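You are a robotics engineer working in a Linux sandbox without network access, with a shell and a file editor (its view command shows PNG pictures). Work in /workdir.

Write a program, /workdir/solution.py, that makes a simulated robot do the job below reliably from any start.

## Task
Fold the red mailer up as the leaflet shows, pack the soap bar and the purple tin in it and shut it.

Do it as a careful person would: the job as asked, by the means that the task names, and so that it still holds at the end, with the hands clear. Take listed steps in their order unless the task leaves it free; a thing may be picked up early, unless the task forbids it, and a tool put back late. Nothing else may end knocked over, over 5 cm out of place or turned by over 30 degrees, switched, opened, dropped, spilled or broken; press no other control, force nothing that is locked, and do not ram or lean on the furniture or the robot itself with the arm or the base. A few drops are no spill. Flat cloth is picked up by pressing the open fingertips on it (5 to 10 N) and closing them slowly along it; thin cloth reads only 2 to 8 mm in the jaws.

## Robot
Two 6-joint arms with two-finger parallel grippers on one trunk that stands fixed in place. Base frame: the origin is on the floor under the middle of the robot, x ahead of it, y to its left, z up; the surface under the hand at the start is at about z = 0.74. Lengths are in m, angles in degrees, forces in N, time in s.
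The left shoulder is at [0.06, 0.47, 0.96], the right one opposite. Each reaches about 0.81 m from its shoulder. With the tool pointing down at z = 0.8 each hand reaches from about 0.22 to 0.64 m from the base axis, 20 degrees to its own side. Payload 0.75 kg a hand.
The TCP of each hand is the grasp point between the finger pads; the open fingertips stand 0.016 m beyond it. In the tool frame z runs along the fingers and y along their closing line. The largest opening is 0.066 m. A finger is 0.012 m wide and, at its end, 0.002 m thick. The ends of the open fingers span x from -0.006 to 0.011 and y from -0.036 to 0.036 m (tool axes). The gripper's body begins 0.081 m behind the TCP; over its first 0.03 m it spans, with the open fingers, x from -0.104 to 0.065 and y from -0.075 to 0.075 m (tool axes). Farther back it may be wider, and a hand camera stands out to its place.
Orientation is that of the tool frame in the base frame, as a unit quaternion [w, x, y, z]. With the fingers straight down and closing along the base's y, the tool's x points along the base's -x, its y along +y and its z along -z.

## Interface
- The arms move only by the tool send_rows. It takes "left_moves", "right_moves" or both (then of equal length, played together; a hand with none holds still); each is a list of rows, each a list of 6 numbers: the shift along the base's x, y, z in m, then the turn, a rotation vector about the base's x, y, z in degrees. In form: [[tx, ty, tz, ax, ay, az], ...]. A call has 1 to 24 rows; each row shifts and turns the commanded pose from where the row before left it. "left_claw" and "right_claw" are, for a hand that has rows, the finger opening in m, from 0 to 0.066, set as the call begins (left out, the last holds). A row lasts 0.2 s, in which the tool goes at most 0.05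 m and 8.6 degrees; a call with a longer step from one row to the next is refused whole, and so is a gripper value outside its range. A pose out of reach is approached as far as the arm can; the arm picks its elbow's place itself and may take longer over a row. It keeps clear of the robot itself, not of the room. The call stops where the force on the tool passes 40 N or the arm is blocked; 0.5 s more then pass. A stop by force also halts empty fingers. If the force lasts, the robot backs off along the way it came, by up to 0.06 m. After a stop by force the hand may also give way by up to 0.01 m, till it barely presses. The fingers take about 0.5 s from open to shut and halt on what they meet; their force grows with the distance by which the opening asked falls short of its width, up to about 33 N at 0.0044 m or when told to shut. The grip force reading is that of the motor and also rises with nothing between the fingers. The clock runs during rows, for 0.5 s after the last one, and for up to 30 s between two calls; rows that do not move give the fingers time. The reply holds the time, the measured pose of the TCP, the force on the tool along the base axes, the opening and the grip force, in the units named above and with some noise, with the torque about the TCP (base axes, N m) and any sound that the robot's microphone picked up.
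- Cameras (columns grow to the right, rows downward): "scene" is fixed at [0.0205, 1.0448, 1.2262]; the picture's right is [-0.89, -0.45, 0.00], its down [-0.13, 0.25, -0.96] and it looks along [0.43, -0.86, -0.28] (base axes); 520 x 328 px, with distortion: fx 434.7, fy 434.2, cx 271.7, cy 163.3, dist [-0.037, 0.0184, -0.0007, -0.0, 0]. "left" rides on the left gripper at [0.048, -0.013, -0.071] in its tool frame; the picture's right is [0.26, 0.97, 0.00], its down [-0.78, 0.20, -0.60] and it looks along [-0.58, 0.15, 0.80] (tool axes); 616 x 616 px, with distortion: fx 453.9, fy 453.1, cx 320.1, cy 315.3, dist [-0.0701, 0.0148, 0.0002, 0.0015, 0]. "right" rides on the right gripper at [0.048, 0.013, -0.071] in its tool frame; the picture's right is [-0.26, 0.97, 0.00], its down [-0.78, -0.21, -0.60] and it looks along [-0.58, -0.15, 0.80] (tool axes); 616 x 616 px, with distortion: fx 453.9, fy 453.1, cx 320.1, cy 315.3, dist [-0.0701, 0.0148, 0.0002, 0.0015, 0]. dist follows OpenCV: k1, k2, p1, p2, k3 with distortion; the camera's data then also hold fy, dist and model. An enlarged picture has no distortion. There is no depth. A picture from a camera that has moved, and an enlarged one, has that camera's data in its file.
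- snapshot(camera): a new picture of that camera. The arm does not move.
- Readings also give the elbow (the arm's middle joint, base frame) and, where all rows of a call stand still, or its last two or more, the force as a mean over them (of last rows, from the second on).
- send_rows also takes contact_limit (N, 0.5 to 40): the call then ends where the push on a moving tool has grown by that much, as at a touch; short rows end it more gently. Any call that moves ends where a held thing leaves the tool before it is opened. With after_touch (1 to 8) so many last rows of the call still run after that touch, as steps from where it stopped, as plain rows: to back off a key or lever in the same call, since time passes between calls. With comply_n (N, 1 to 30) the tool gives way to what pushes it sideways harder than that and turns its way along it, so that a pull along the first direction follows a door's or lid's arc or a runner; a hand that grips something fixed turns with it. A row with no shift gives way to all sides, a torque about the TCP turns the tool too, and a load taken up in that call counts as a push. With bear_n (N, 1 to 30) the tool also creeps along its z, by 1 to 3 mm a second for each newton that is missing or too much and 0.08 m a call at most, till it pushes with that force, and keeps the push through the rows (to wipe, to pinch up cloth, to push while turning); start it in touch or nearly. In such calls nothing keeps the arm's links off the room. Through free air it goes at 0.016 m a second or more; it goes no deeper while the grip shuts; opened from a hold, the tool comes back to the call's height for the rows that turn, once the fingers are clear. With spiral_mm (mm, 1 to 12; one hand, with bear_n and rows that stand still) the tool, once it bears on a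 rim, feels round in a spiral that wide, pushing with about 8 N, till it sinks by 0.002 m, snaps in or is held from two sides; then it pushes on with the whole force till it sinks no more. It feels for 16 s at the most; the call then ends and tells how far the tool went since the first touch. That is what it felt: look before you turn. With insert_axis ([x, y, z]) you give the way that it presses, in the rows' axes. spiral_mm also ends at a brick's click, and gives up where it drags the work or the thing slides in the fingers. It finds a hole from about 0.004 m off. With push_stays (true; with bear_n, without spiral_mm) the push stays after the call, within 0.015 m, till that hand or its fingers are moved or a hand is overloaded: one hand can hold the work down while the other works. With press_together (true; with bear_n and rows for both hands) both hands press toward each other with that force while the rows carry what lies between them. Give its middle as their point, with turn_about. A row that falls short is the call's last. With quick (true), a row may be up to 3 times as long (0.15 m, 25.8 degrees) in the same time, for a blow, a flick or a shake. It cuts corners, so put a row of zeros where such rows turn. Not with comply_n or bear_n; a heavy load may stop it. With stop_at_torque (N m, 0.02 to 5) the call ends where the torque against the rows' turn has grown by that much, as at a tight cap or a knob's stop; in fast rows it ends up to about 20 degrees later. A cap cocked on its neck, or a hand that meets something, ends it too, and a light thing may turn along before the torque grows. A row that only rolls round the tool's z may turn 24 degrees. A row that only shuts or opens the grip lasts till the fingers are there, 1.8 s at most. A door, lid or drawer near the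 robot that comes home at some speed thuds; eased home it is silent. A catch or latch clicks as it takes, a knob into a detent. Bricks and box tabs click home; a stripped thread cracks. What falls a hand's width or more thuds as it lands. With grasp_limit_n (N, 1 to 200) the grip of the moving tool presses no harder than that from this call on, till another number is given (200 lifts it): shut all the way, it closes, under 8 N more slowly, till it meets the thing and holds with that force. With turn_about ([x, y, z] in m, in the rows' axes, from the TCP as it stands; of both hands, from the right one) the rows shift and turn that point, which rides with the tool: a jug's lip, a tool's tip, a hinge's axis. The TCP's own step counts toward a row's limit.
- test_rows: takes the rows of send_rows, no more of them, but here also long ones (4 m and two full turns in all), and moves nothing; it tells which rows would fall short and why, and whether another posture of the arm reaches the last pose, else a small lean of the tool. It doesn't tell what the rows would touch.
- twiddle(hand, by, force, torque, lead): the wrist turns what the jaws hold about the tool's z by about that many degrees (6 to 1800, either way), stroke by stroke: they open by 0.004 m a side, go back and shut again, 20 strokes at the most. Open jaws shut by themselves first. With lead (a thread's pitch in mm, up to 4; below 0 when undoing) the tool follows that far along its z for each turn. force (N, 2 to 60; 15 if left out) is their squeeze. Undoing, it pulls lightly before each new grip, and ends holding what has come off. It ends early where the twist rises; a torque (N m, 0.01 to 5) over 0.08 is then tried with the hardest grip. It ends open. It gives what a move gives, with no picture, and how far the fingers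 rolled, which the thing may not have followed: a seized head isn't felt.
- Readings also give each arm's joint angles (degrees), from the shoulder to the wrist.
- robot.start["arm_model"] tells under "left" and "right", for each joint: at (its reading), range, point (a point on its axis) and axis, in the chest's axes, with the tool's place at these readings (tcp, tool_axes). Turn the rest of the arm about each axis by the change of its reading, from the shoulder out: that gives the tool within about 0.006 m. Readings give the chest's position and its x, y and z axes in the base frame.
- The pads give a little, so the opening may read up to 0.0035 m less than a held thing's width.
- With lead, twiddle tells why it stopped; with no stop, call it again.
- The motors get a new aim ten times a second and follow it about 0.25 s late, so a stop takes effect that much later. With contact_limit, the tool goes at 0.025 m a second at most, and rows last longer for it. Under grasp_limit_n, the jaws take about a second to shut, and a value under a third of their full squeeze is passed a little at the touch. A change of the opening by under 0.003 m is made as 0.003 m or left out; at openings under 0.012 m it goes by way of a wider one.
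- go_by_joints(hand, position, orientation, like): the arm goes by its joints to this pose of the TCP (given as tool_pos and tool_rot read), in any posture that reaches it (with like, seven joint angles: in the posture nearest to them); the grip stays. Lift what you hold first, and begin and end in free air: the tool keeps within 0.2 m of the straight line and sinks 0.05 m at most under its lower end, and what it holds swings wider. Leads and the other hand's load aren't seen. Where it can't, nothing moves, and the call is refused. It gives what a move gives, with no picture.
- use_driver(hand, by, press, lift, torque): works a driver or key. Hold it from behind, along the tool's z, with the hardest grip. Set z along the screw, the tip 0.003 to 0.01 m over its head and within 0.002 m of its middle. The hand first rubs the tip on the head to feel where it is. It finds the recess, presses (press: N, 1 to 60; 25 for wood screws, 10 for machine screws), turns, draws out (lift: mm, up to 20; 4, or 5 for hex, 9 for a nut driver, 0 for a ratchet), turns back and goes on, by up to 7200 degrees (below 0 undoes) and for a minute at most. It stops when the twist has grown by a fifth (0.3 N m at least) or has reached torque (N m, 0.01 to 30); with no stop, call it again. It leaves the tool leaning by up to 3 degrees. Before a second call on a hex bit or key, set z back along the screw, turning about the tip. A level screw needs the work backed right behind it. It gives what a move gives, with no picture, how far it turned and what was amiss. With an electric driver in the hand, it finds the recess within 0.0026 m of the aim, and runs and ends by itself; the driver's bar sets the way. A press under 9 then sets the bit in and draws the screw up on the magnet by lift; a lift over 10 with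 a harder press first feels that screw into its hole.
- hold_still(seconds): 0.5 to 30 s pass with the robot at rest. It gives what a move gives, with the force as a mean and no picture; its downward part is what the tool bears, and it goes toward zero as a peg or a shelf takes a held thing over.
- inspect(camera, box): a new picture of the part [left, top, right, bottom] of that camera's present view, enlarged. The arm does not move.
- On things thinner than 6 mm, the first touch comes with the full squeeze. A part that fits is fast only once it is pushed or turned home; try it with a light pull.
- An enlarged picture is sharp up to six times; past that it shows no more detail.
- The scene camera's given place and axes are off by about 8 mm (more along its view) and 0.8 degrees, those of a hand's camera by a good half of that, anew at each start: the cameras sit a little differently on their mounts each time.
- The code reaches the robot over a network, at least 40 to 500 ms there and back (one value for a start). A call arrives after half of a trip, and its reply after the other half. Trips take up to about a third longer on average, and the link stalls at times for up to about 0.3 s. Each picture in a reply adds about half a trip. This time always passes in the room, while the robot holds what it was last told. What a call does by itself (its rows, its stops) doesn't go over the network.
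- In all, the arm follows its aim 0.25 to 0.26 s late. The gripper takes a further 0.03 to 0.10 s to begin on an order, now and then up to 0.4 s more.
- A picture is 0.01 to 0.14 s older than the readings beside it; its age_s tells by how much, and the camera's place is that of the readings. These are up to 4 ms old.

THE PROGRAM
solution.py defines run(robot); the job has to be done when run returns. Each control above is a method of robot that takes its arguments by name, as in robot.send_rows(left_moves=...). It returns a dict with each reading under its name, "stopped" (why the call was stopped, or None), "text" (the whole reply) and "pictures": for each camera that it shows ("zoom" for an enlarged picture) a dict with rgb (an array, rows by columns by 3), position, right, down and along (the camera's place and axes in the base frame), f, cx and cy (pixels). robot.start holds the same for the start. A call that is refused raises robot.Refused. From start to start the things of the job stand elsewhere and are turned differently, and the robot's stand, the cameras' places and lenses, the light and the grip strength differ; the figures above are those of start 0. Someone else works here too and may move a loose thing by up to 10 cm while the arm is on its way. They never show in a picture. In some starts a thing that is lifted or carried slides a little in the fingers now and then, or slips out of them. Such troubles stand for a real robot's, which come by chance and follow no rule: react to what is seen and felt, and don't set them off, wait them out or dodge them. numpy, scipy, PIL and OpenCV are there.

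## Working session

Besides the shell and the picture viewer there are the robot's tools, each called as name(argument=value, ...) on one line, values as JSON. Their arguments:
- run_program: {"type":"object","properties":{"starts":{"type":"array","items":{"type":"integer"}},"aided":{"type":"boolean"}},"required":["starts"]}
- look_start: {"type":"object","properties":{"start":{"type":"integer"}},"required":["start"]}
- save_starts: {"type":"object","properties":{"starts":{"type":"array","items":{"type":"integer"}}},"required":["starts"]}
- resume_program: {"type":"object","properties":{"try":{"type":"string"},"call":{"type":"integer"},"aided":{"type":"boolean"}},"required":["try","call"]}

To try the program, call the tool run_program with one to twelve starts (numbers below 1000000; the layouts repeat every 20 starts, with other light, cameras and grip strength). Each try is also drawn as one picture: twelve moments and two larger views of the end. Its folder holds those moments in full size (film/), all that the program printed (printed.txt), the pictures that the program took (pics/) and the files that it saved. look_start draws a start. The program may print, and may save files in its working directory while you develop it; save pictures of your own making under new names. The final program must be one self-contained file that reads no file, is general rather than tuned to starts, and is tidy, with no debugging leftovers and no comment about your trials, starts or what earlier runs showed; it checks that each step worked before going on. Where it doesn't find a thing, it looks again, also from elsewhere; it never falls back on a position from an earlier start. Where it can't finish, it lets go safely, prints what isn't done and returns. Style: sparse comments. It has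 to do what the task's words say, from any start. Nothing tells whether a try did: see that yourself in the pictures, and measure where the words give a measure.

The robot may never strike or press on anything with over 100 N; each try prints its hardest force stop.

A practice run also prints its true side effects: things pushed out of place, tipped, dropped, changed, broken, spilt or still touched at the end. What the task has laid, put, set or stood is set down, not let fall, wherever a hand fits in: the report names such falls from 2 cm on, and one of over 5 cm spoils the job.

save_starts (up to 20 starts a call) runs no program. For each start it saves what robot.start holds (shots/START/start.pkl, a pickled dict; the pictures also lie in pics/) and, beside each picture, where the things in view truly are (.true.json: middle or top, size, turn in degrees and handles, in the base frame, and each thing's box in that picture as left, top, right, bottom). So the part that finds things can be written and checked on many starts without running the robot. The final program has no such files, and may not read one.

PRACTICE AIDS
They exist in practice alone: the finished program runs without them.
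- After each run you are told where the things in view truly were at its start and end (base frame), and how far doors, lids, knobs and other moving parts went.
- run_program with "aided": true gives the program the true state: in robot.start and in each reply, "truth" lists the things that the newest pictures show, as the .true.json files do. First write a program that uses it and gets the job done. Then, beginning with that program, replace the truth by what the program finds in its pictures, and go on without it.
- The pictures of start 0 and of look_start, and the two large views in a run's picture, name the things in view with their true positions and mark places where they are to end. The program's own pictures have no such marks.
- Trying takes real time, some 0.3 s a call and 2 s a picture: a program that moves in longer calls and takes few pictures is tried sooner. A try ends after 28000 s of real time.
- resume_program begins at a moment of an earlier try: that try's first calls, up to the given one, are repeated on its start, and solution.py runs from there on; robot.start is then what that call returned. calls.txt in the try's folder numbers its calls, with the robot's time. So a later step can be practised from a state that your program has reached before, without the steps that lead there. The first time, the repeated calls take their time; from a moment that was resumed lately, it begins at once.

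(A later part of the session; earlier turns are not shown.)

```bash
cd /workdir; cat dev/job.py dev/x1.py dev/dbg.py dev/rec.py dev/mk.sh dev/last.sh
```

```text
OPEN = 0.066
UP = np.array([0.0, 0.0, 1.0])


def finger(R, way, opening=OPEN):
    """Place along the closing line of the finger that lies toward `way`."""
    return np.sign(R[:, 1] @ way) * opening / 2


def heel(R):
    """How far a fingertip's lowest corner lies under its middle."""
    return 0.0065 * abs(R[2, 0]) + 0.002 * abs(R[2, 1])


def turned(keys, t):
    """Orientation at `t` between the (t, R) pairs of `keys`."""
    s = np.interp(t, [k[0] for k in keys], np.arange(len(keys)))
    i = min(int(s), len(keys) - 2)
    return blend(pose(keys[i][1]), pose(keys[i + 1][1]), s - i)[:3, :3]


class Job:
    def __init__(self, robot):
        self.robot = robot
        self.arms = Arms(robot)
        self.left, self.right = self.arms.hands
        self.box = Mailer(flat_pose(0.37, 0, 0, 0.74))

    def go(self, paths, **how):
        self.arms.move(paths, free=True, **how)
        show(self, 'go', list(paths))
        self.arms.settle(list(paths))

    def travel(self, paths, **how):
        paths = {h: h.route(p if isinstance(p, list) else [p]) for h, p in paths.items()}
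        self.arms.move(paths, free=True, **dict(dict(speed=0.22), **how))

    def other(self, hand):
        return self.right if hand is self.left else self.left

    def parked(self, hand):
        return pose(aim(leaning(-hand.sign * 90, 10), heading(-hand.sign * 90)), (0.34, hand.sign * 0.26, 0.93))

    def park(self, *hands, **how):
        self.travel({h: self.parked(h) for h in hands or self.arms.hands}, **how)

    def bear(self, hand, goal, push, y=0.0, rounds=1):
        """Go to `goal` pushing, then take the place where the fingertip stopped as the goal."""
        self.arms.move({hand: goal}, push={hand: push}, speed=0.04, rest=1)
        for _ in range(rounds):
            way = unit(push)
            self.arms.move({hand: shifted(hand.goal, way * (hand.miss(y) @ way))}, speed=0.04, rest=1)

    def hold(self, hand, u, v, R, force=20):
        spot = at_tip(R, self.box.at(u, v, BOARD) + UP * heel(R))
        self.travel({hand: shifted(spot, UP * 0.012 - R[:, 2] * 0.08)}, grip={hand: 0})
        self.go({hand: shifted(spot, UP * 0.008)})
        self.bear(hand, spot, -UP * force)

    def let_go(self, hand):
        up = shifted(hand.goal, UP * 0.012)
        self.arms.move({hand: up}, push={hand: (0, 0, 0)}, speed=0.05)
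        self.travel({hand: shifted(up, -up[:3, 2] * 0.08)})

    def press(self, hand, way, force, within=1.5):
        """Trim the push until the force that the arm reads along `way` is right."""
        for _ in range(5):
            short = force + hand.force @ way
            if abs(short) < within:
                return
            self.arms.move({}, push={hand: hand.push + way * short * 0.5}, rest=2)

    def prise(self, hand, edge, R, top, stay, turn=0):
        """Take a flat flap up by friction on its cut edge; edge(a) gives the edge and the way it faces at angle a."""
        arms = self.arms
        point, out = edge(0)
        y = finger(R, out)
        start = at_tip(R, point + out * 0.006 - UP * BOARD / 2000, y)
        self.travel({hand: shifted(start, UP * 0.06)}, grip={hand: OPEN})
        self.go({hand: shifted(start, UP * 0.006)})
        note(self, 'over')
        self.bear(hand, start, -UP * 10, y)
        near(self, 'down', hand, y)
        level = hand.tip(y)[2]
        arms.move({hand: shifted(hand.goal, -out * 0.007 - UP * 0.001)}, push={hand: -out * 11 - UP * 8}, speed=0.02, rest=1)
        near(self, 'in', hand, y)
        first = 0
        for last in (8, 20, 35, top):
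            path = []
            for a in np.linspace(first, last, 4)[1:]:
                p, way = edge(a)
                path.append(at_tip(rot(np.cross(out, UP), turn * a / top) @ R, p - way * 0.002 + UP * (level - point[2]), y))
            arms.move({hand: path}, push={hand: -way * 9 + np.cross(way, np.cross(UP, out)) * 2}, speed=0.03)
            first = last
            near(self, 'at %d' % last, hand, y, last == top, **{k: v * last for k, v in self.expect.items()})
        arms.wait(stay)
        state(self)
        arms.move({hand: shifted(hand.goal, way * 0.008)}, push={hand: (0, 0, 0)}, speed=0.05)
        self.travel({hand: shifted(hand.goal, -hand.goal[:3, 2] * 0.05)})
        note(self, 'off', **{k: v * last * .45 for k, v in self.expect.items()})

    def edge(self, panel, u, v, out, angles):
        def place(a):
            T = self.box.frame(panel, angles(a))
            return apply(T, np.array([u, v, BOARD / 2]) / 1000), T[:3, :3] @ (out[0], out[1], 0)
        return place

    def look(self):
        state(self, take=True)

    def start_side(self, hand):
        s, side, box = hand.sign, hand.side + ' ', self.box
        self.hold(self.other(hand), 0, s * 20, box.tool(s * 90, 35, 0))
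        edge = self.edge(side + 'inner', 0, s * 202.5, (0, s), lambda a: {side + 'inner': a})
        self.expect = {side[0] + 'I': 1}
        self.prise(hand, edge, box.tool(-s * 90, 7, 0), 65, 2)
        self.let_go(self.other(hand))

    def start_front(self):
        box = self.box
        self.hold(self.left, 40, -15, box.tool(-110, 40, -20))
        edge = self.edge('front', -108.5, -25, (-1, 0), lambda a: {'front': a})
        self.expect = {'F': 1}
        self.prise(self.right, edge, box.tool(0, 7, -90), 55, 2)
        self.let_go(self.left)

    def start_back(self):
        box = self.box
        self.hold(self.left, -25, -40, box.tool(-70, 40, 0))
        edge = self.edge('back', 105, -99, (1, 0), lambda a: {'back': a})
        self.expect = {'B': 1}
        self.prise(self.right, edge, box.tool(180, 7, -90), 55, 2, 20)
        self.let_go(self.left)


def run(robot):
    global JOB
    JOB = job = Job(robot); L, R = job.arms.hands
    L.offset[:] = [0.4, 0.4, 0.1, -0.9, -0.9, 0.8]; R.offset[:] = [0.8, -0.4, 1.3, -1.1, -3.2, 2.2]
    for h in (L, R): h.goal = h.pose()
    job.box.place = flat_pose(0.3629, 0.002, -7.263, 0.74)
    job.travel({h: pose(aim((0, 0, -1), heading(-h.sign * 45)), (0.3, h.sign * 0.33, 1.0)) for h in (L, R)}, speed=.15)
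    job.park(); note(job, 'parked')
    job.start_front(); job.park(); job.look()
    job.start_back(); job.park(); job.look()
    for h in (R, L):
        job.start_side(h); job.park(); job.look()
    note(job, "end", True)


import pickle, os
np.set_printoptions(suppress=True, linewidth=200, precision=1)
LOGF = open('log.txt', 'w')
def log(*a):
    print('%d:' % REC.n, *a, file=LOGF, flush=True)
TRUE = {'front wall': 'front', 'back wall': 'back', 'lid': 'lid', 'tuck flap': 'tuck'}
SHORT = {'front': 'F', 'back': 'B', 'lid': 'lid', 'tuck': 'tuck'}
for s_, c_ in (('left ', 'l'), ('right ', 'r')):
    for a_, b_, d_ in (('front ear', 'front ear', 'Fe'), ('back ear', 'back ear', 'Be'), ('outer wall', 'outer', 'O'), ('wall top', 'top', 'T'), ('inner wall', 'inner', 'I'), ('lid wing', 'wing', 'W')):
        TRUE[s_ + a_] = s_ + b_; SHORT[s_ + b_] = c_ + d_
def truth(reply):
    T = {t['name']: t for t in reply['truth']}
    ang = {TRUE[n[11:]]: t['now'] for n, t in T.items() if n[11:] in TRUE}
    if 'red mailer' not in T: return None, ang, None, T
    m = T['red mailer']
    P, Q = [(0, 0)], [m['centre'][:2]]
    for n, p in (('front wall', (-54, 0)), ('back wall', (54, 0)), ('left outer wall', (0, 88.3)), ('right outer wall', (0, -88.3))):
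        if 'red mailer ' + n in T: P.append(p); Q.append(T['red mailer ' + n]['pivot'][:2])
    P, Q = np.array(P) / 1000, np.array(Q); p, q = P - P.mean(0), Q - Q.mean(0)
    yaw = m['yaw'] + 90
    if len(P) > 3: yaw = yaw + np.clip(wrap(np.degrees(np.arctan2((p[:, 0] * q[:, 1] - p[:, 1] * q[:, 0]).sum(), (p * q).sum())) - yaw), -.45, .45)
    c = Q.mean(0) - rot((0, 0, 1), yaw)[:2, :2] @ P.mean(0)
    return flat_pose(c[0], c[1], yaw, 0.74), ang, m, T
def sv(a, n=1):
    return '(' + ' '.join('%.*f' % (n, x) for x in a) + ')'
def show(job, tag, hands=None):
    s = str(tag); arms = job.arms; B = job.box.place
    for h in hands or [h for h in arms.hands if h.tip()[2] < 0.9]:
        p = apply(inv(B), h.tip()); g = apply(inv(B), apply(h.goal, TIP))
        s += ' | %s %s e%s F%s w%.1f' % (h.side[0], sv(p * 1000, 0), sv((p - g) * 1000, 0), sv(h.force, 0), h.width * 1000)
    r = arms.reply
    extra = [l for l in r['text'].split('\n') if not any(l.startswith(k) for k in ('time', 'left_', 'right_', 'chest', 'left joints', 'right joints', 'stops so far'))]
    log(s, extra or '', r['stopped'] or '')
def state(job, cams=('scene',), take=False):
    A = {}; B = m = None
    for c in cams:
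        b, ang, mm, T = truth(job.robot.snapshot(camera=c)); A.update(ang)
        if b is not None and B is None: B, m = b, mm
    s = ''
    if B is not None:
        d = inv(job.box.place) @ B
        s = 'box %s %.1f moved %s %.1f tilt %d' % (sv(m['centre'], 3), yaw_of(B), sv(d[:2, 3] * 1000, 0), yaw_of(d), m['tilt'])
        if take: job.box.place = B
    if take: job.box.angle.update(A)
    log('     ', s, ' '.join('%s=%.0f' % (v, A[k]) for k, v in SHORT.items() if k in A and abs(A[k]) > 1.5), '?' + ','.join(v for k, v in SHORT.items() if k not in A))
    return B, A
def zoom(job, p=(0, 0, 50), r=0.17):
    p = job.box.at(*p)
    v = View(job.robot.start['pictures']['scene'])
    c = v.project(np.array(p)); d = r * v.K[0, 0] / np.linalg.norm(v.T[:3, 3] - p)
    box = [max(0, c[0] - d), max(0, c[1] - d * .7), min(519, c[0] + d), min(327, c[1] + d * .7)]
    return job.robot.inspect(camera='scene', box=[int(x) for x in box])
DRY = False
def note(job, tag, pic=False, **expect):
    """dev: log the state; in a dry run, check clearances with the expected angles"""
    if DRY: return job.arms.check(tag, expect, pic)
    show(job, tag); state(job)
    if pic: zoom(job)
def near(job, tag, hand, y=0.0, pic=False, **expect):
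    if DRY: return job.arms.check(tag, expect, pic)
    B = job.box.place; p = apply(inv(B), hand.tip(y)); g = apply(inv(B), apply(hand.goal, TIP + (0, y, 0)))
    b, A, m, T = truth(job.robot.snapshot(camera='scene')); d = inv(B) @ b if b is not None else np.eye(4)
    r = job.arms.reply
    extra = [l for l in r['text'].split('\n') if not any(l.startswith(k) for k in ('time', 'left_', 'right_', 'chest', 'left joints', 'right joints', 'stops so far'))]
    log(tag, hand.side[0], sv(p * 1000), 'goal', sv(g * 1000, 0), 'F', sv(B[:3, :3].T @ hand.force, 0), 'w%.0f' % (hand.width * 1000), 'box', sv(d[:2, 3] * 1000, 0), '%.1f' % yaw_of(d), 'tilt %d' % m['tilt'] if m and m['tilt'] > 1 else '', ' '.join('%s=%.0f' % (v, A[k]) for k, v in SHORT.items() if k in A and abs(A[k]) > 1.5), extra or '', r['stopped'] or '')
    if pic: zoom(job)


class Recorder:
    def __init__(self, robot):
        import shutil
        self.robot, self.Refused, self.n, self.upto = robot, robot.Refused, 0, 0
        self.start = robot.start
        if 'arm_model' not in robot.start or robot.start['time'] > 0.5:
            folder, upto = open('/workdir/dev/resume.txt').read().split()
            self.upto = int(upto); self.tape = open('/workdir/runs/%s/tape.pkl' % folder, 'rb')
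            self.start = pickle.load(self.tape)
        self.out = open('tape.pkl', 'wb'); pickle.dump(self.start, self.out)
    def __getattr__(self, name):
        def call(**k):
            if name == 'test_rows': return self.robot.test_rows(**k)
            self.n += 1
            if self.n <= self.upto:
                was, r = pickle.load(self.tape)
                assert was == name, (self.n, was, name)
                if self.n == self.upto: log('---- resumed at', self.n)
            else:
                r = dict(getattr(self.robot, name)(**k))
            pickle.dump((name, r), self.out); self.out.flush()
            return r
        return call
_run = run
def run(robot):
    global REC
    REC = Recorder(robot)
    _run(REC)
#!/bin/bash
cd /workdir; cat dev/base.py dev/cam.py dev/hand.py dev/box.py dev/dbg.py "$@" dev/rec.py > solution.py; python3 -m py_compile solution.py
#!/bin/bash
cd /workdir; R=$(ls -d runs/* | tail -1); echo $R; date +%T; cat $R/log.txt | cut -c1-220; grep -A12 Traceback $R/printed.txt | tail -8
ls $R/pics/*zoom.png >/dev/null 2>&1 && python3 dev/mont.py ${1:-3} ${2:-520} $R/pics/*zoom.png
```

```bash
cd /workdir; cat dev/geom.py dev/dry.py dev/fast.py dev/o1.py
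```

```text
# offline geometry: hands, arms, box; clearance and drawing
import sys, pickle, numpy as np, cv2
from scipy.spatial import ConvexHull
exec(open('/workdir/dev/base.py').read()); exec(open('/workdir/dev/cam.py').read()); exec(open('/workdir/dev/hand.py').read())
np.set_printoptions(suppress=True, linewidth=200, precision=1)
START = pickle.load(open('/workdir/shots/1/start.pkl', 'rb'))
CH = {s: Chain(START, s) for s in SIDES}
def boxpts(x, y, z): return np.array([(a, b, c) for a in x for b in y for c in z], float)
def cyl(p, q, r, n=8):
    p, q = np.array(p, float), np.array(q, float); d = unit(q - p); a = unit(np.cross(d, [0.3, 0.5, 0.8])); b = np.cross(d, a)
    ring = np.array([np.cos(t) * a + np.sin(t) * b for t in np.arange(n) * 2 * np.pi / n]) * r
    return np.vstack([p + ring, q + ring])
def gripper(w):
    h = w * 500
    P = {}
    for s in (1, -1):
        P['f%+d' % s] = np.vstack([boxpts((-4, 9), (s * h, s * (h + 2.5)), (16.5,)), boxpts((-19, 23), (s * (h + 4), s * (h + 23)), (-30,)), boxpts((-25, 28), (s * (h + 6), s * (h + 27)), (-52, -72))])
    P['rail'] = boxpts((-37, 33), (-75, 75), (-72, -100))
    P['motor'] = cyl((0, 0, -97), (0, 0, -175), 33)
    P['block'] = np.vstack([boxpts((-60, -110), (-22, 22), (-90, -137)), boxpts((-30,), (-15, 15), (-100, -120))])
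    P['cam'] = boxpts((33, 65), (-28, 28), (-68, -95))
    return {k: v / 1000 for k, v in P.items()}
def hand_parts(T, w, side=None, q=None):
    P = {k: apply(T, v) for k, v in gripper(w).items()}
    if side:
        q, miss = CH[side].solve(T, q if q is not None else seed(side, T))
        _, pts, ax = CH[side].frames(q)
        P['wrist'] = cyl(pts[4] - ax[4] * .035, pts[4] + ax[4] * .035, .035)
        P['fore'] = cyl(pts[3] - (pts[4] - pts[3]) * 1.3, pts[4], .033)
        P['upper'] = cyl(pts[1], pts[2], .035)
        return P, q, miss
    return P
def seed(side, T):
    c = CH[side]; w = T[:3, 3] - .205 * T[:3, 2]
    best = None
    for q6 in (-90, 0, 90):
        q = np.array([-np.degrees(np.arctan2(w[1] - c.point[0][1], w[0] - c.point[0][0])), 30, 70, 0, 70, q6])
        q, m = c.solve(T, q)
        sc = m * 1000 + abs(q[3]) / 90 + abs(q[5]) / 400
        if best is None or sc < best[0]: best = (sc, q)
    return best[1]
HALF = dict(
 floor=[(-54, -88.3), (54, -88.3), (54, 88.3), (-54, 88.3)],
 F=[(-108.5, -84.8), (-54, -84.8), (-54, 84.8), (-108.5, 84.8)], B=[(54, -84.8), (109, -84.8), (109, 84.8), (54, 84.8)],
 lid=[(109, -76.9), (213.5, -76.9), (213.5, 76.9), (109, 76.9)],
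 tuck=[(213.5, -71.5), (241, -71.5), (251, -69), (258, -62), (261, -52), (261, 52), (258, 62), (251, 69), (241, 71.5), (213.5, 71.5)],
 Fe=[(-106.8, 84.8), (-105, 110), (-91, 135), (-60, 135), (-56, 131), (-56, 84.8)], Be=[(106.8, 84.8), (105, 110), (91, 135), (60, 135), (56, 131), (56, 84.8)],
 O=[(-54.3, 88.3), (-54.3, 143.4), (54.3, 143.4), (54.3, 88.3)], T=[(-50.5, 143.4), (-50.3, 150), (50.3, 150), (50.5, 143.4)],
 I=[(-50.3, 150), (-48, 202.5), (48, 202.5), (50.3, 150)], t1=[(19, 202.5), (21, 205.5), (36, 205.5), (38, 202.5)], t2=[(-19, 202.5), (-21, 205.5), (-36, 205.5), (-38, 202.5)],
 W=[(111, 76.9), (114, 88), (122, 100), (137, 112), (154, 122), (190, 122), (205, 76.9)])
def panel_frames(a):
    g = lambda k: a.get(k, 0)
    def H(p, ax, d): return about(np.array([p[0], p[1], 1.5]) / 1000, ax, d)
    T = {'floor': np.eye(4), 'F': H((-54, 0), (0, 1, 0), g('F')), 'B': H((54, 0), (0, -1, 0), g('B'))}
    T['lid'] = T['B'] @ H((109, 0), (0, -1, 0), g('lid')); T['tuck'] = T['lid'] @ H((213.5, 0), (0, -1, 0), g('tuck'))
    for c, s in (('l', 1), ('r', -1)):
        for k, par, v in (('Fe', 'F', 84.8), ('Be', 'B', 84.8), ('O', 'floor', 88.3), ('T', c + 'O', 143.4), ('I', c + 'T', 150), ('W', 'lid', 76.9)):
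            T[c + k] = T[par] @ H((0, s * v), (s, 0, 0), g(c + k))
        T[c + 't1'] = T[c + 't2'] = T[c + 'I']
    return T
def box_parts(B, a):
    P = {}
    for k, T in panel_frames(a).items():
        o = np.array(HALF[k] if k in HALF else HALF[k[1:]], float)
        if k not in HALF and k[0] == 'r': o = o * (1, -1)
        P[k] = apply(B @ T, np.vstack([np.c_[o, np.full(len(o), z)] for z in (0, 3)]) / 1000)
    return P
def cdist(A, B, it=40):
    """distance of two convex hulls (Frank-Wolfe on the difference); negative: rough depth"""
    d = A.mean(0) - B.mean(0)
    from scipy.optimize import nnls
    D = (A[:, None] - B[None]).reshape(-1, 3)
    try: eq = ConvexHull(D).equations
    except Exception: eq = ConvexHull(D, qhull_options='QJ').equations
    m = eq[:, 3].max()
    if m <= 0: return m
    x, _ = nnls(np.vstack([D.T, np.ones(len(D)) * 10]), [0, 0, 0, 10])
    return np.linalg.norm(D.T @ x)
def clear(P, Q, skip=lambda a, b: False, far=.04):
    best = (far, '', '')
    for a, A in P.items():
        for b, Bq in Q.items():
            if skip(a, b): continue
            lo = np.maximum(A.min(0) - Bq.max(0), Bq.min(0) - A.max(0)).max()
            if lo > max(best[0], 0): continue
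            d = cdist(A, Bq)
            if d < best[0]: best = (d, a, b)
    return best
def draw(groups, eye, at, size=(600, 450), f=None, label=''):
    eye, at = np.array(eye, float), np.array(at, float); z = unit(at - eye); x = unit(np.cross(z, (0, 0, 1)) if abs(z[2]) < .999 else np.array([0, -1., 0])); y = np.cross(z, x)
    f = f or size[0] * np.linalg.norm(at - eye) / .55
    img = np.full((size[1], size[0], 3), (200, 170, 140), np.uint8); Z = np.zeros((size[1], size[0]))
    gx, gy = np.meshgrid(np.arange(size[0]), np.arange(size[1]))
    for parts, col in groups:
        for V in parts.values():
            h = ConvexHull(V); C = (V - eye) @ np.array([x, y, z]).T; px = C[:, :2] / C[:, 2:] * f + np.array(size) / 2
            for s, e in zip(h.simplices, h.equations):
                if e[:3] @ eye + e[3] < 0 or C[s, 2].min() < .02: continue
                lo = np.clip(px[s].min(0).astype(int), 0, size); hi = np.clip(px[s].max(0).astype(int) + 2, 0, size)
                if (hi <= lo).any(): continue
                m = np.zeros((hi[1] - lo[1], hi[0] - lo[0]), np.uint8); cv2.fillConvexPoly(m, np.round((px[s] - lo) * 16).astype(np.int32), 1, shift=4)
                n = np.array([x, y, z]) @ e[:3]; d = n @ C[s[0]]
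                sl = (slice(lo[1], hi[1]), slice(lo[0], hi[0]))
                iz = np.clip((n[0] * (gx[sl] - size[0] / 2) / f + n[1] * (gy[sl] - size[1] / 2) / f + n[2]) / d, 1 / C[s, 2].max(), 1 / C[s, 2].min())
                k = (m > 0) & (iz > Z[sl]); Z[sl][k] = iz[k]
                img[sl][k] = np.array(col) * (.55 + .45 * e[:3] @ unit([-.3, -.5, .8]))
    cv2.putText(img, label, (5, 18), 0, .5, (0, 0, 0), 1)
    return img
def scene(B, a, hands, label='', views=((-.6, -.5, .45), (0, -1, .02)), at=None, size=(600, 450), span=.55):
    G = [(box_parts(B, a), (70, 80, 240))]
    for s, (T, w) in hands.items(): G.append((hand_parts(T, w, s)[0], (90, 160, 90) if s == 'left' else (170, 110, 90)))
    at = apply(B, (0, 0, .07)) if at is None else at
    return [draw(G, at + B[:3, :3] @ unit(v) * 1.5, at, size, size[0] * 1.5 / span, label) for v in views]
def save(imgs, n=2, path='/workdir/pics/a.png'):
    imgs = list(imgs) + [imgs[0] * 0] * (-len(imgs) % n)
    cv2.imwrite(path, np.vstack([np.hstack(imgs[i:i + n]) for i in range(0, len(imgs), n)]))
def report(B, a, hands):
    P = {s: hand_parts(T, w, s) for s, (T, w) in hands.items()}; bp = box_parts(B, a); out = ''
    fm = lambda c: '%.0f %s-%s' % (c[0] * 1000, c[1], c[2])
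    for s, (p, q, miss) in P.items():
        out += '%s q%s miss%.0f table %.0f box %s | ' % (s[0], np.round(q).astype(int), miss * 1000, min(v[:, 2].min() for k, v in p.items() if k[0:2] not in ('f+', 'f-')) * 1000 - 740, fm(clear(p, bp)))
    if len(P) == 2: out += 'hands ' + fm(clear(P['left'][0], P['right'][0]))
    return out
# dry run: python3 dev/dry.py files... ; checks reach and clearances between notes
import sys, os, types
exec(open('/workdir/dev/geom.py').read())
os.chdir('/tmp')
for f in ['dev/box.py', 'dev/dbg.py'] + [a for a in sys.argv[1:] if a.endswith('.py')]: exec(open('/workdir/' + f).read())
ONLY = [a for a in sys.argv[1:] if not a.endswith('.py')]
DRY = True; IMG = []
LONG = {v: k for k, v in SHORT.items()}
def log(*a): pass
def state(*a, **k): pass
def zoom(*a, **k): pass
def show(*a, **k): pass
class Arms:
    def __init__(self, robot):
        self.robot = robot
        self.left, self.right = (Hand(robot.start, s) for s in SIDES); self.hands = (self.left, self.right); self.trace = []; self.was = {}; self.reply = {}
    def move(self, paths, speed=0.15, grip=None, push=None, rest=0, free=False, **k):
        paths = {h: [h.goal] + (p if isinstance(p, list) else [p]) for h, p in paths.items()}
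        for h, w in (grip or {}).items(): h.opening = h.width = w
        marks = {h: np.cumsum([0] + [max(np.linalg.norm(gap(a, b)[:3]) / .015, np.degrees(np.linalg.norm(gap(a, b)[3:])) / 6, 1e-6) for a, b in zip(p, p[1:])]) for h, p in paths.items()}
        n = int(np.ceil(max([m[-1] for m in marks.values()] + [1])))
        for t in np.arange(1, n + 1) / n:
            for h, p in paths.items():
                s = np.interp(t * marks[h][-1], marks[h], np.arange(len(p))); i = min(int(s), len(p) - 2)
                h.goal = blend(p[i], p[i + 1], s - i)
                q, h.short = h.chain.solve(h.goal, h.q_goal + h.offset); h.dq = np.abs(q - h.offset - h.q_goal).max(); h.q = h.q_goal = q - h.offset
            self.trace.append({h.side: (h.goal, h.opening, h.q + h.offset, getattr(h, 'short', 0), getattr(h, 'dq', 0), h in paths) for h in self.hands})
        return True
    def settle(self, *a, **k): pass
    def wait(self, *a, **k): pass
    def take(self, *a): pass
    def check(self, tag, expect, pic):
        box = JOB.box; now = {SHORT[k]: v for k, v in box.angle.items()}; now.update(self.was); end = dict(now, **expect)
        tr, self.trace = self.trace, []; self.was.update(expect)
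        for k, v in expect.items(): box.angle[LONG[k]] = v
        if not tr or (ONLY and not any(str(tag).startswith(o) for o in ONLY)): return
        worst = {}
        def low(k, c):
            if k not in worst or c[0] < worst[k][0]: worst[k] = c
        for i, st in enumerate(tr):
            t = (i + 1) / len(tr); a = {k: now[k] + (end[k] - now[k]) * t for k in now}; bp = box_parts(box.place, a); P = {}
            for s, (T, w, q, miss, dq, moved) in st.items():
                P[s] = hand_parts(T, w, s, q)[0]; c = s[0]
                low(c + ' box', clear(P[s], bp, skip=lambda x, y: y == 'floor' and x[:2] in ('f+', 'f-'), far=.03) + ('%.1f' % t,))
                z, k = min((v[:, 2].min() - .74, k) for k, v in P[s].items() if k[:2] not in ('f+', 'f-')); low(c + ' table', (min(z, .03), k, '', '%.1f' % t))
                low(c + ' plat', clear(P[s], {'p': boxpts((-.2, .165), (-.38, .38), (.6, .85))}, far=.03) + ('%.1f' % t,))
                if miss > .001: low(c + ' MISS', (-miss, '', '', '%.1f' % t))
                if abs(q[4]) < 15: low(c + ' q5', (abs(q[4]) / 1000, '', '', '%.1f' % t))
                if dq > 15: low(c + ' dq', (-dq / 1000, '', '', '%.1f' % t))
                m = np.minimum(q - CH[s].range[:, 0], CH[s].range[:, 1] - q); m[2] -= 15
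                if m.min() < 6: low(c + ' lim', (m.min() / 1000, 'q%d' % (m.argmin() + 1), '', '%.1f' % t))
            low('hands', clear(P['left'], P['right'], far=.03) + ('%.1f' % t,))
        print('%-16s' % str(tag), '; '.join('%s %.0f %s-%s@%s' % (k, c[0] * 1000, c[1], c[2], c[3]) for k, c in worst.items() if c[0] < .0299), '| q', *[np.round(st[s][2]).astype(int).tolist() for s in SIDES if st[s][5]])
        if pic: IMG.extend(scene(box.place, end, {s: st[s][:2] for s in SIDES}, str(tag), size=(400, 300), span=.55, views=VIEWS))
VIEWS = ((-.7, -.5, .45), (0, -1, .02), (-1, 0, .02), (0, 0, 1))
robot = types.SimpleNamespace(start=START, hold_still=lambda **k: None)
run(robot)
if IMG: save(IMG, len(VIEWS))
import os; os.environ['OMP_NUM_THREADS'] = os.environ['OPENBLAS_NUM_THREADS'] = '1'
# fast clearance scoring + optimiser, everything in the box frame (mm) with the box at CANON
exec(open('/workdir/dev/geom.py').read())
from functools import lru_cache
CANON = flat_pose(0.37, 0, 0, 0.74)
def solid(V, step=6.0):
    h = ConvexHull(V); eq = np.unique(np.round(h.equations, 3), axis=0); P = [V[h.vertices]]; seen = set()
    for i, s in enumerate(h.simplices):
        for k, nb in enumerate(h.neighbors[i]):
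            e = tuple(sorted(np.delete(s, k)))
            if e in seen or h.equations[i, :3] @ h.equations[nb, :3] > .995: continue
            seen.add(e); a, b = V[list(e)]; n = int(np.linalg.norm(b - a) / step) + 1
            P.append(a + (b - a) * (np.arange(1, n) / n)[:, None])
    return np.vstack(P), eq
class Cloud:
    def __init__(s, parts):
        s.names = list(parts); s.P = np.vstack([p for p, e in parts.values()]); s.E = np.vstack([e for p, e in parts.values()])
        s.pi = np.cumsum([0] + [len(p) for p, e in parts.values()])[:-1]; s.ei = np.cumsum([0] + [len(e) for p, e in parts.values()])[:-1]
@lru_cache(200)
def hand_cloud(w):
    G = {k: v * 1000 for k, v in gripper(w / 1000).items()}; parts = {}
    for k, V in G.items():
        if k[0] != 'f': parts[k] = solid(V, 9); continue
        sg = 1 if '+' in k else -1; h = w / 2
        cut = lambda z: boxpts((-4 - (16.5 - z) * .323, 9 + (16.5 - z) * .301), (sg * (h + (16.5 - z) * .086), sg * (h + 2.5 + (16.5 - z) * .441)), (z,))
        parts['t' + k[1]] = solid(np.vstack([cut(16.5), cut(4)]), 4); parts['m' + k[1]] = solid(np.vstack([cut(4), cut(-15)]), 5)
        parts['f' + k[1]] = solid(np.vstack([cut(-15), V[V[:, 2] < -20]]), 7)
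    return Cloud(parts)
NEED = dict(t=0, m=2, f=5)
FLAT = {k: solid(V * 1000, 7) for k, V in box_parts(np.eye(4), {}).items() if k[1:] not in ('t1', 't2')}
def moved(sol, T):
    P, E = sol; n = E[:, :3] @ T[:3, :3].T
    return P @ T[:3, :3].T + T[:3, 3], np.c_[n, E[:, 3] - n @ T[:3, 3]]
def mm(T): return pose(T[:3, :3], T[:3, 3] * 1000)
@lru_cache(400)
def _box(items):
    F = panel_frames(dict(items)); return Cloud({k: moved(s, mm(F[k])) for k, s in FLAT.items()})
def box_cloud(a): return _box(tuple(sorted((k, round(v)) for k, v in a.items())))
def table(A, TA, B, TB=np.eye(4)):
    """part-by-part separation, A placed at TA and B at TB"""
    D = inv(TB) @ TA; Di = inv(D)
    d1 = np.minimum.reduceat(np.maximum.reduceat(apply(D, A.P).astype('f4') @ B.E[:, :3].T.astype('f4') + B.E[:, 3].astype('f4'), B.ei, 1), A.pi, 0)
    d2 = np.minimum.reduceat(np.maximum.reduceat(apply(Di, B.P).astype('f4') @ A.E[:, :3].T.astype('f4') + A.E[:, 3].astype('f4'), A.ei, 1), B.pi, 0)
    return np.minimum(d1, d2.T)
_pts = CH['left'].frames(np.zeros(6))[1]
_c = CH['left']; _T, _p, _a = _c.frames(_c.at); _W = _T[:3, 3] - .205 * _T[:3, 2]
_perp = lambda v: v - _a[1] * (v @ _a[1]); L1, L2 = np.linalg.norm(_perp(_p[2] - _p[1])) * 1000, np.linalg.norm(_perp(_W - _p[2])) * 1000
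def arm(side, T, place=None):
    """wrist centre, elbow, reach margin, q5, q6 for a pose in the box frame"""
    S = apply(inv(CANON if place is None else place), (0.06, 0.47 if side == 'left' else -0.47, 0.96)) * 1000; W = T[:3, 3] - 205 * T[:3, 2]; d = np.linalg.norm(W - S); e = (W - S) / d
    up = unit(np.array([0, 0, 1.]) - e * e[2]); x = np.clip((d * d + L1 * L1 - L2 * L2) / (2 * d), -L1, L1); E = S + e * x + up * np.sqrt(L1 * L1 - x * x)
    f = unit(W - E); n = unit(np.cross((0, 0, 1), e)); c = np.cross(f, T[:3, 2]); q5 = np.degrees(np.arctan2(np.linalg.norm(c), f @ T[:3, 2])); c = unit(c)
    q4 = np.degrees(np.arctan2(np.cross(n, c) @ f, n @ c)); q6 = np.degrees(np.arctan2(np.cross(c, T[:3, 1]) @ T[:3, 2], c @ T[:3, 1]))
    return W, E, L1 + L2 - d, q4, q5, q6
def tool(toward, tilt, look): return aim(leaning(toward, tilt), heading(look))
def tip_at(R, p, y=0.0): return pose(R, np.asarray(p, float) - R @ (TIP * 1000 + (0, y, 0)))
def on(panel, u, v, w, a): return apply(mm(panel_frames(a)[panel]), (u, v, w))
PLAT = Cloud({'plat': solid(boxpts((-600, 165 - 370), (-400, 400), (-100, 110)), 60)})
def terms(a, hands, touch={}, extra=None):
    """margins in mm; touch[side] = {panel: parts that may touch it}"""
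    out = []; B = box_cloud(a); A = {}
    for side, (T, w) in hands.items():
        H = hand_cloud(int(round(w))); c = side[0]; D = table(H, T, B) - np.array([NEED.get(n[0], 8) if len(n) == 2 else 8 for n in H.names])[:, None]
        for j, pn in enumerate(B.names):
            free = touch.get(side, {}).get(pn, '')
            for i, n in enumerate(H.names):
                if len(n) == 2 and (n[0] in free.split() or n in free.split()): D[i, j] = 99
        i, j = np.unravel_index(D.argmin(), D.shape); out.append((D[i, j], c + ' ' + H.names[i] + '-' + B.names[j]))
        P = apply(T, H.P); z = np.minimum.reduceat(P[:, 2], H.pi) - [{'t': -99, 'm': -99, 'f': 3}[n[0]] if len(n) == 2 else 10 for n in H.names]; out.append((z.min(), c + ' table'))
        Pw = apply(mm(CANON), P); out.append((np.maximum(Pw[:, 0] - 165, Pw[:, 2] - 850).min() - 12, c + ' plat'))
        W, E, reach, q4, q5, q6 = A[side] = arm(side, T)
        out += [((reach - 25) * .5, c + ' reach'), (q5 - 18, c + ' q5'), (112 - q5, c + ' q5max'), ((165 - abs(q6)) * .5, c + ' q6'), ((120 - abs(q4)) * .5, c + ' q4')]
        balls = W + np.outer((0, .2, .4), E - W); d = np.maximum.reduceat(balls @ B.E[:, :3].T + B.E[:, 3], B.ei, 1); out.append((d.min() - 55, c + ' wrist-box'))
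        if extra is not None: out.append((table(H, T, extra).min() - 5, c + ' extra'))
    if len(hands) == 2:
        (T1, w1), (T2, w2) = hands['left'], hands['right']; H1, H2 = hand_cloud(int(round(w1))), hand_cloud(int(round(w2))); D = table(H1, T1, H2, T2)
        i, j = np.unravel_index(D.argmin(), D.shape); out.append((D[i, j] - 15, 'hands %s-%s' % (H1.names[i], H2.names[j])))
        for (s1, H, T), s2 in ((('left', H1, T1), 'right'), (('right', H2, T2), 'left')):
            W, E = A[s2][:2]; balls = W + np.outer((0, .2, .4), E - W); P = np.vstack([apply(T, H.P[::3])])
            out.append((np.linalg.norm(P[:, None] - balls, axis=2).min() - 60, 'wrist-hand'))
        out.append((np.linalg.norm(A['left'][0] - A['right'][0]) - 115, 'wrists'))
    return out
def placed(p):
    p = dict(p); CANON[:] = flat_pose(p.pop('x', 370) / 1000, p.pop('y', 0) / 1000, p.pop('yaw', 0), .74); return p
def worst(stage, p):
    T = []
    for k, st in enumerate(stage(**placed(p))):
        T += [(v, n, k) for v, n in (terms(*st) if isinstance(st[0], dict) else [st])]
    return sorted(T)
def optimise(stage, seeds=1, n=350, show=True, **spec):
    """spec: name=(start, sigma[, low, high]) or a fixed number"""
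    keys = [k for k, v in spec.items() if isinstance(v, tuple)]; fixed = {k: v for k, v in spec.items() if k not in keys}
    x0 = np.array([spec[k][0] for k in keys], float); sg = np.array([spec[k][1] for k in keys], float)
    lo = np.array([spec[k][2] if len(spec[k]) > 2 else -1e9 for k in keys]); hi = np.array([spec[k][3] if len(spec[k]) > 2 else 1e9 for k in keys])
    def f(x):
        v = np.array([t[0] for t in worst(stage, dict(fixed, **dict(zip(keys, x))))]); return v[0] - 2.5 * np.log(np.exp(-(v - v[0]) / 2.5).sum())
    best = []
    for seed in range(seeds):
        rng = np.random.default_rng(seed); x = np.clip(x0 + (rng.normal(size=len(x0)) * sg if seed else 0), lo, hi); fx = f(x); s = .5
        for _ in range(n if keys else 0):
            y = np.clip(x + s * sg * rng.normal(size=len(x)) * (rng.random(len(x)) < max(.35, 2 / len(x))), lo, hi); fy = f(y)
            if fy > fx: x, fx, s = y, fy, min(1, s * 1.3)
            else: s = max(.08, s * .95)
        p = dict(fixed, **dict(zip(keys, np.round(x).astype(int).tolist()))); best.append((fx, p))
        seen = {}; [seen.setdefault(n, '%.0f %s@%d' % (v, n, k)) for v, n, k in worst(stage, p)]
        if show: print(stage.__name__, '%.1f' % fx, ' '.join('%s=%s' % kv for kv in p.items()), '|', '; '.join(list(seen.values())[:5]), flush=True)
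    return max(best, key=lambda b: b[0])[1]
def picture(stage, p, ks, views=((-.7, -.5, .45), (0, -1, .02), (-1, 0, .02), (0, 0, 1)), span=.5):
    S = [s for s in stage(**placed(p)) if isinstance(s[0], dict)]; I = []
    for k in ks: I += scene(CANON, S[k][0], {s: (CANON @ pose(T[:3, :3], T[:3, 3] / 1000), w / 1000) for s, (T, w) in S[k][1].items()}, str(k), size=(380, 290), span=span, views=views)
    save(I, len(views))
def holder(u, v, to, tilt, look):
    R = tool(to, tilt, look); return tip_at(R, (u, v, 3 + 6.5 * abs(R[2, 0]) + 2.5 * abs(R[2, 1]))), 0
def keyed(keys, t):
    return tool(*[np.interp(t, [k[0] for k in keys], [k[i] for k in keys]) for i in (1, 2, 3)])
def fy(R, way, w=66): return np.sign(R[:, 1] @ way) * w / 2
HOLD = {k: 't m' for k in ('floor', 'lO', 'rO')}
exec(open('/workdir/dev/fast.py').read())
def back2(hu, hv, ht, hl, hk, t0, l0, k0, t1, l1, k1, t2, l2, k2, top=100, w=66, F=0):
    H = holder(hu, hv, ht, hl, hk); keys = [(5, t0, l0, k0), (50, t1, l1, k1), (100, t2, l2, k2)]
    for a in (0, 8, 30, 55, 80, top):
        R = keyed(keys, a); A = dict(F=F, B=a, rW=22 if a == 0 else 35); y = fy(R, np.array([1., -.3, -1]), w); s = '+-'[int(y < 0)]
        tip = on('lid', 128, -80, -2, A) if a else np.array([134., -118, 1.5])
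        yield A, dict(left=H, right=(tip_at(R, tip, y), w)), dict(left=HOLD, right={'rW': 't%s m%s f%s' % (s, s, s), 'lid': 't%s m%s' % (s, s)})
        n = mm(panel_frames(A)['lid'])[:3, 2]; yield ((62 - np.degrees(np.arcsin(-R[:, 2] @ n))) * .5, 'cross')
        if a == 0: yield (12 - 13 * abs(R[2, 0]) * 2, 'roll')
    yield (16 - abs(hv + 80) * .06, 'offset')
def back3(hu, hv, ht, hl, hk, pv0, pv, t0, l0, k0, t1, l1, k1, first=52, w=0, F=0, r0=110):
    H = holder(hu, hv, ht, hl, hk); keys = [(first, t0, l0, k0), (110, t1, l1, k1)]
    for a in (first, 70, 90, 110, 125, 140):
        R = keyed(keys, a); A = dict(F=F, B=a, rW=22, lid=0 if a == first else -2); y = fy(R, np.array([1., 0, -1]), w)
        yield A, dict(left=H, right=(tip_at(R, on('B', np.interp(a, (first, 95), (r0, 104)), np.interp(a, (first, 95), (pv0, pv)), -4, A), y), w)), dict(left=HOLD, right={'B': 't m', 'lid': 't m', 'rW': 't m'})
    yield (16 - abs(hv - pv) * .06, 'offset')
PL = dict(x=362, y=-5, yaw=int(sys.argv[1]))
optimise(back2, 1, 600, hu=(-18, 10, -46, 35), hv=(45, 20, -70, 75), ht=(-60, 15), hl=(28, 8), hk=(178, 30), t0=(101, 10), l0=(46, 4), k0=(11, 10), t1=(121, 15), l1=(66, 8), k1=(60, 20), t2=(120, 15), l2=(48, 8), k2=(110, 20), F=83, top=100, **PL)
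optimise(back3, 2, 500, hu=(-25, 10, -45, 35), hv=(128, 10, 100, 132), ht=(-85, 10), hl=(38, 4), hk=(100, 30), pv0=(-70, 20, -80, 70), pv=(-45, 20, -70, 70), t0=(138, 10), l0=(72, 8, 40, 88), k0=(90, 30), t1=(140, 15), l1=(60, 8), k1=(140, 30), r0=(118, 6, 100, 125), F=83, first=57, **PL)
```

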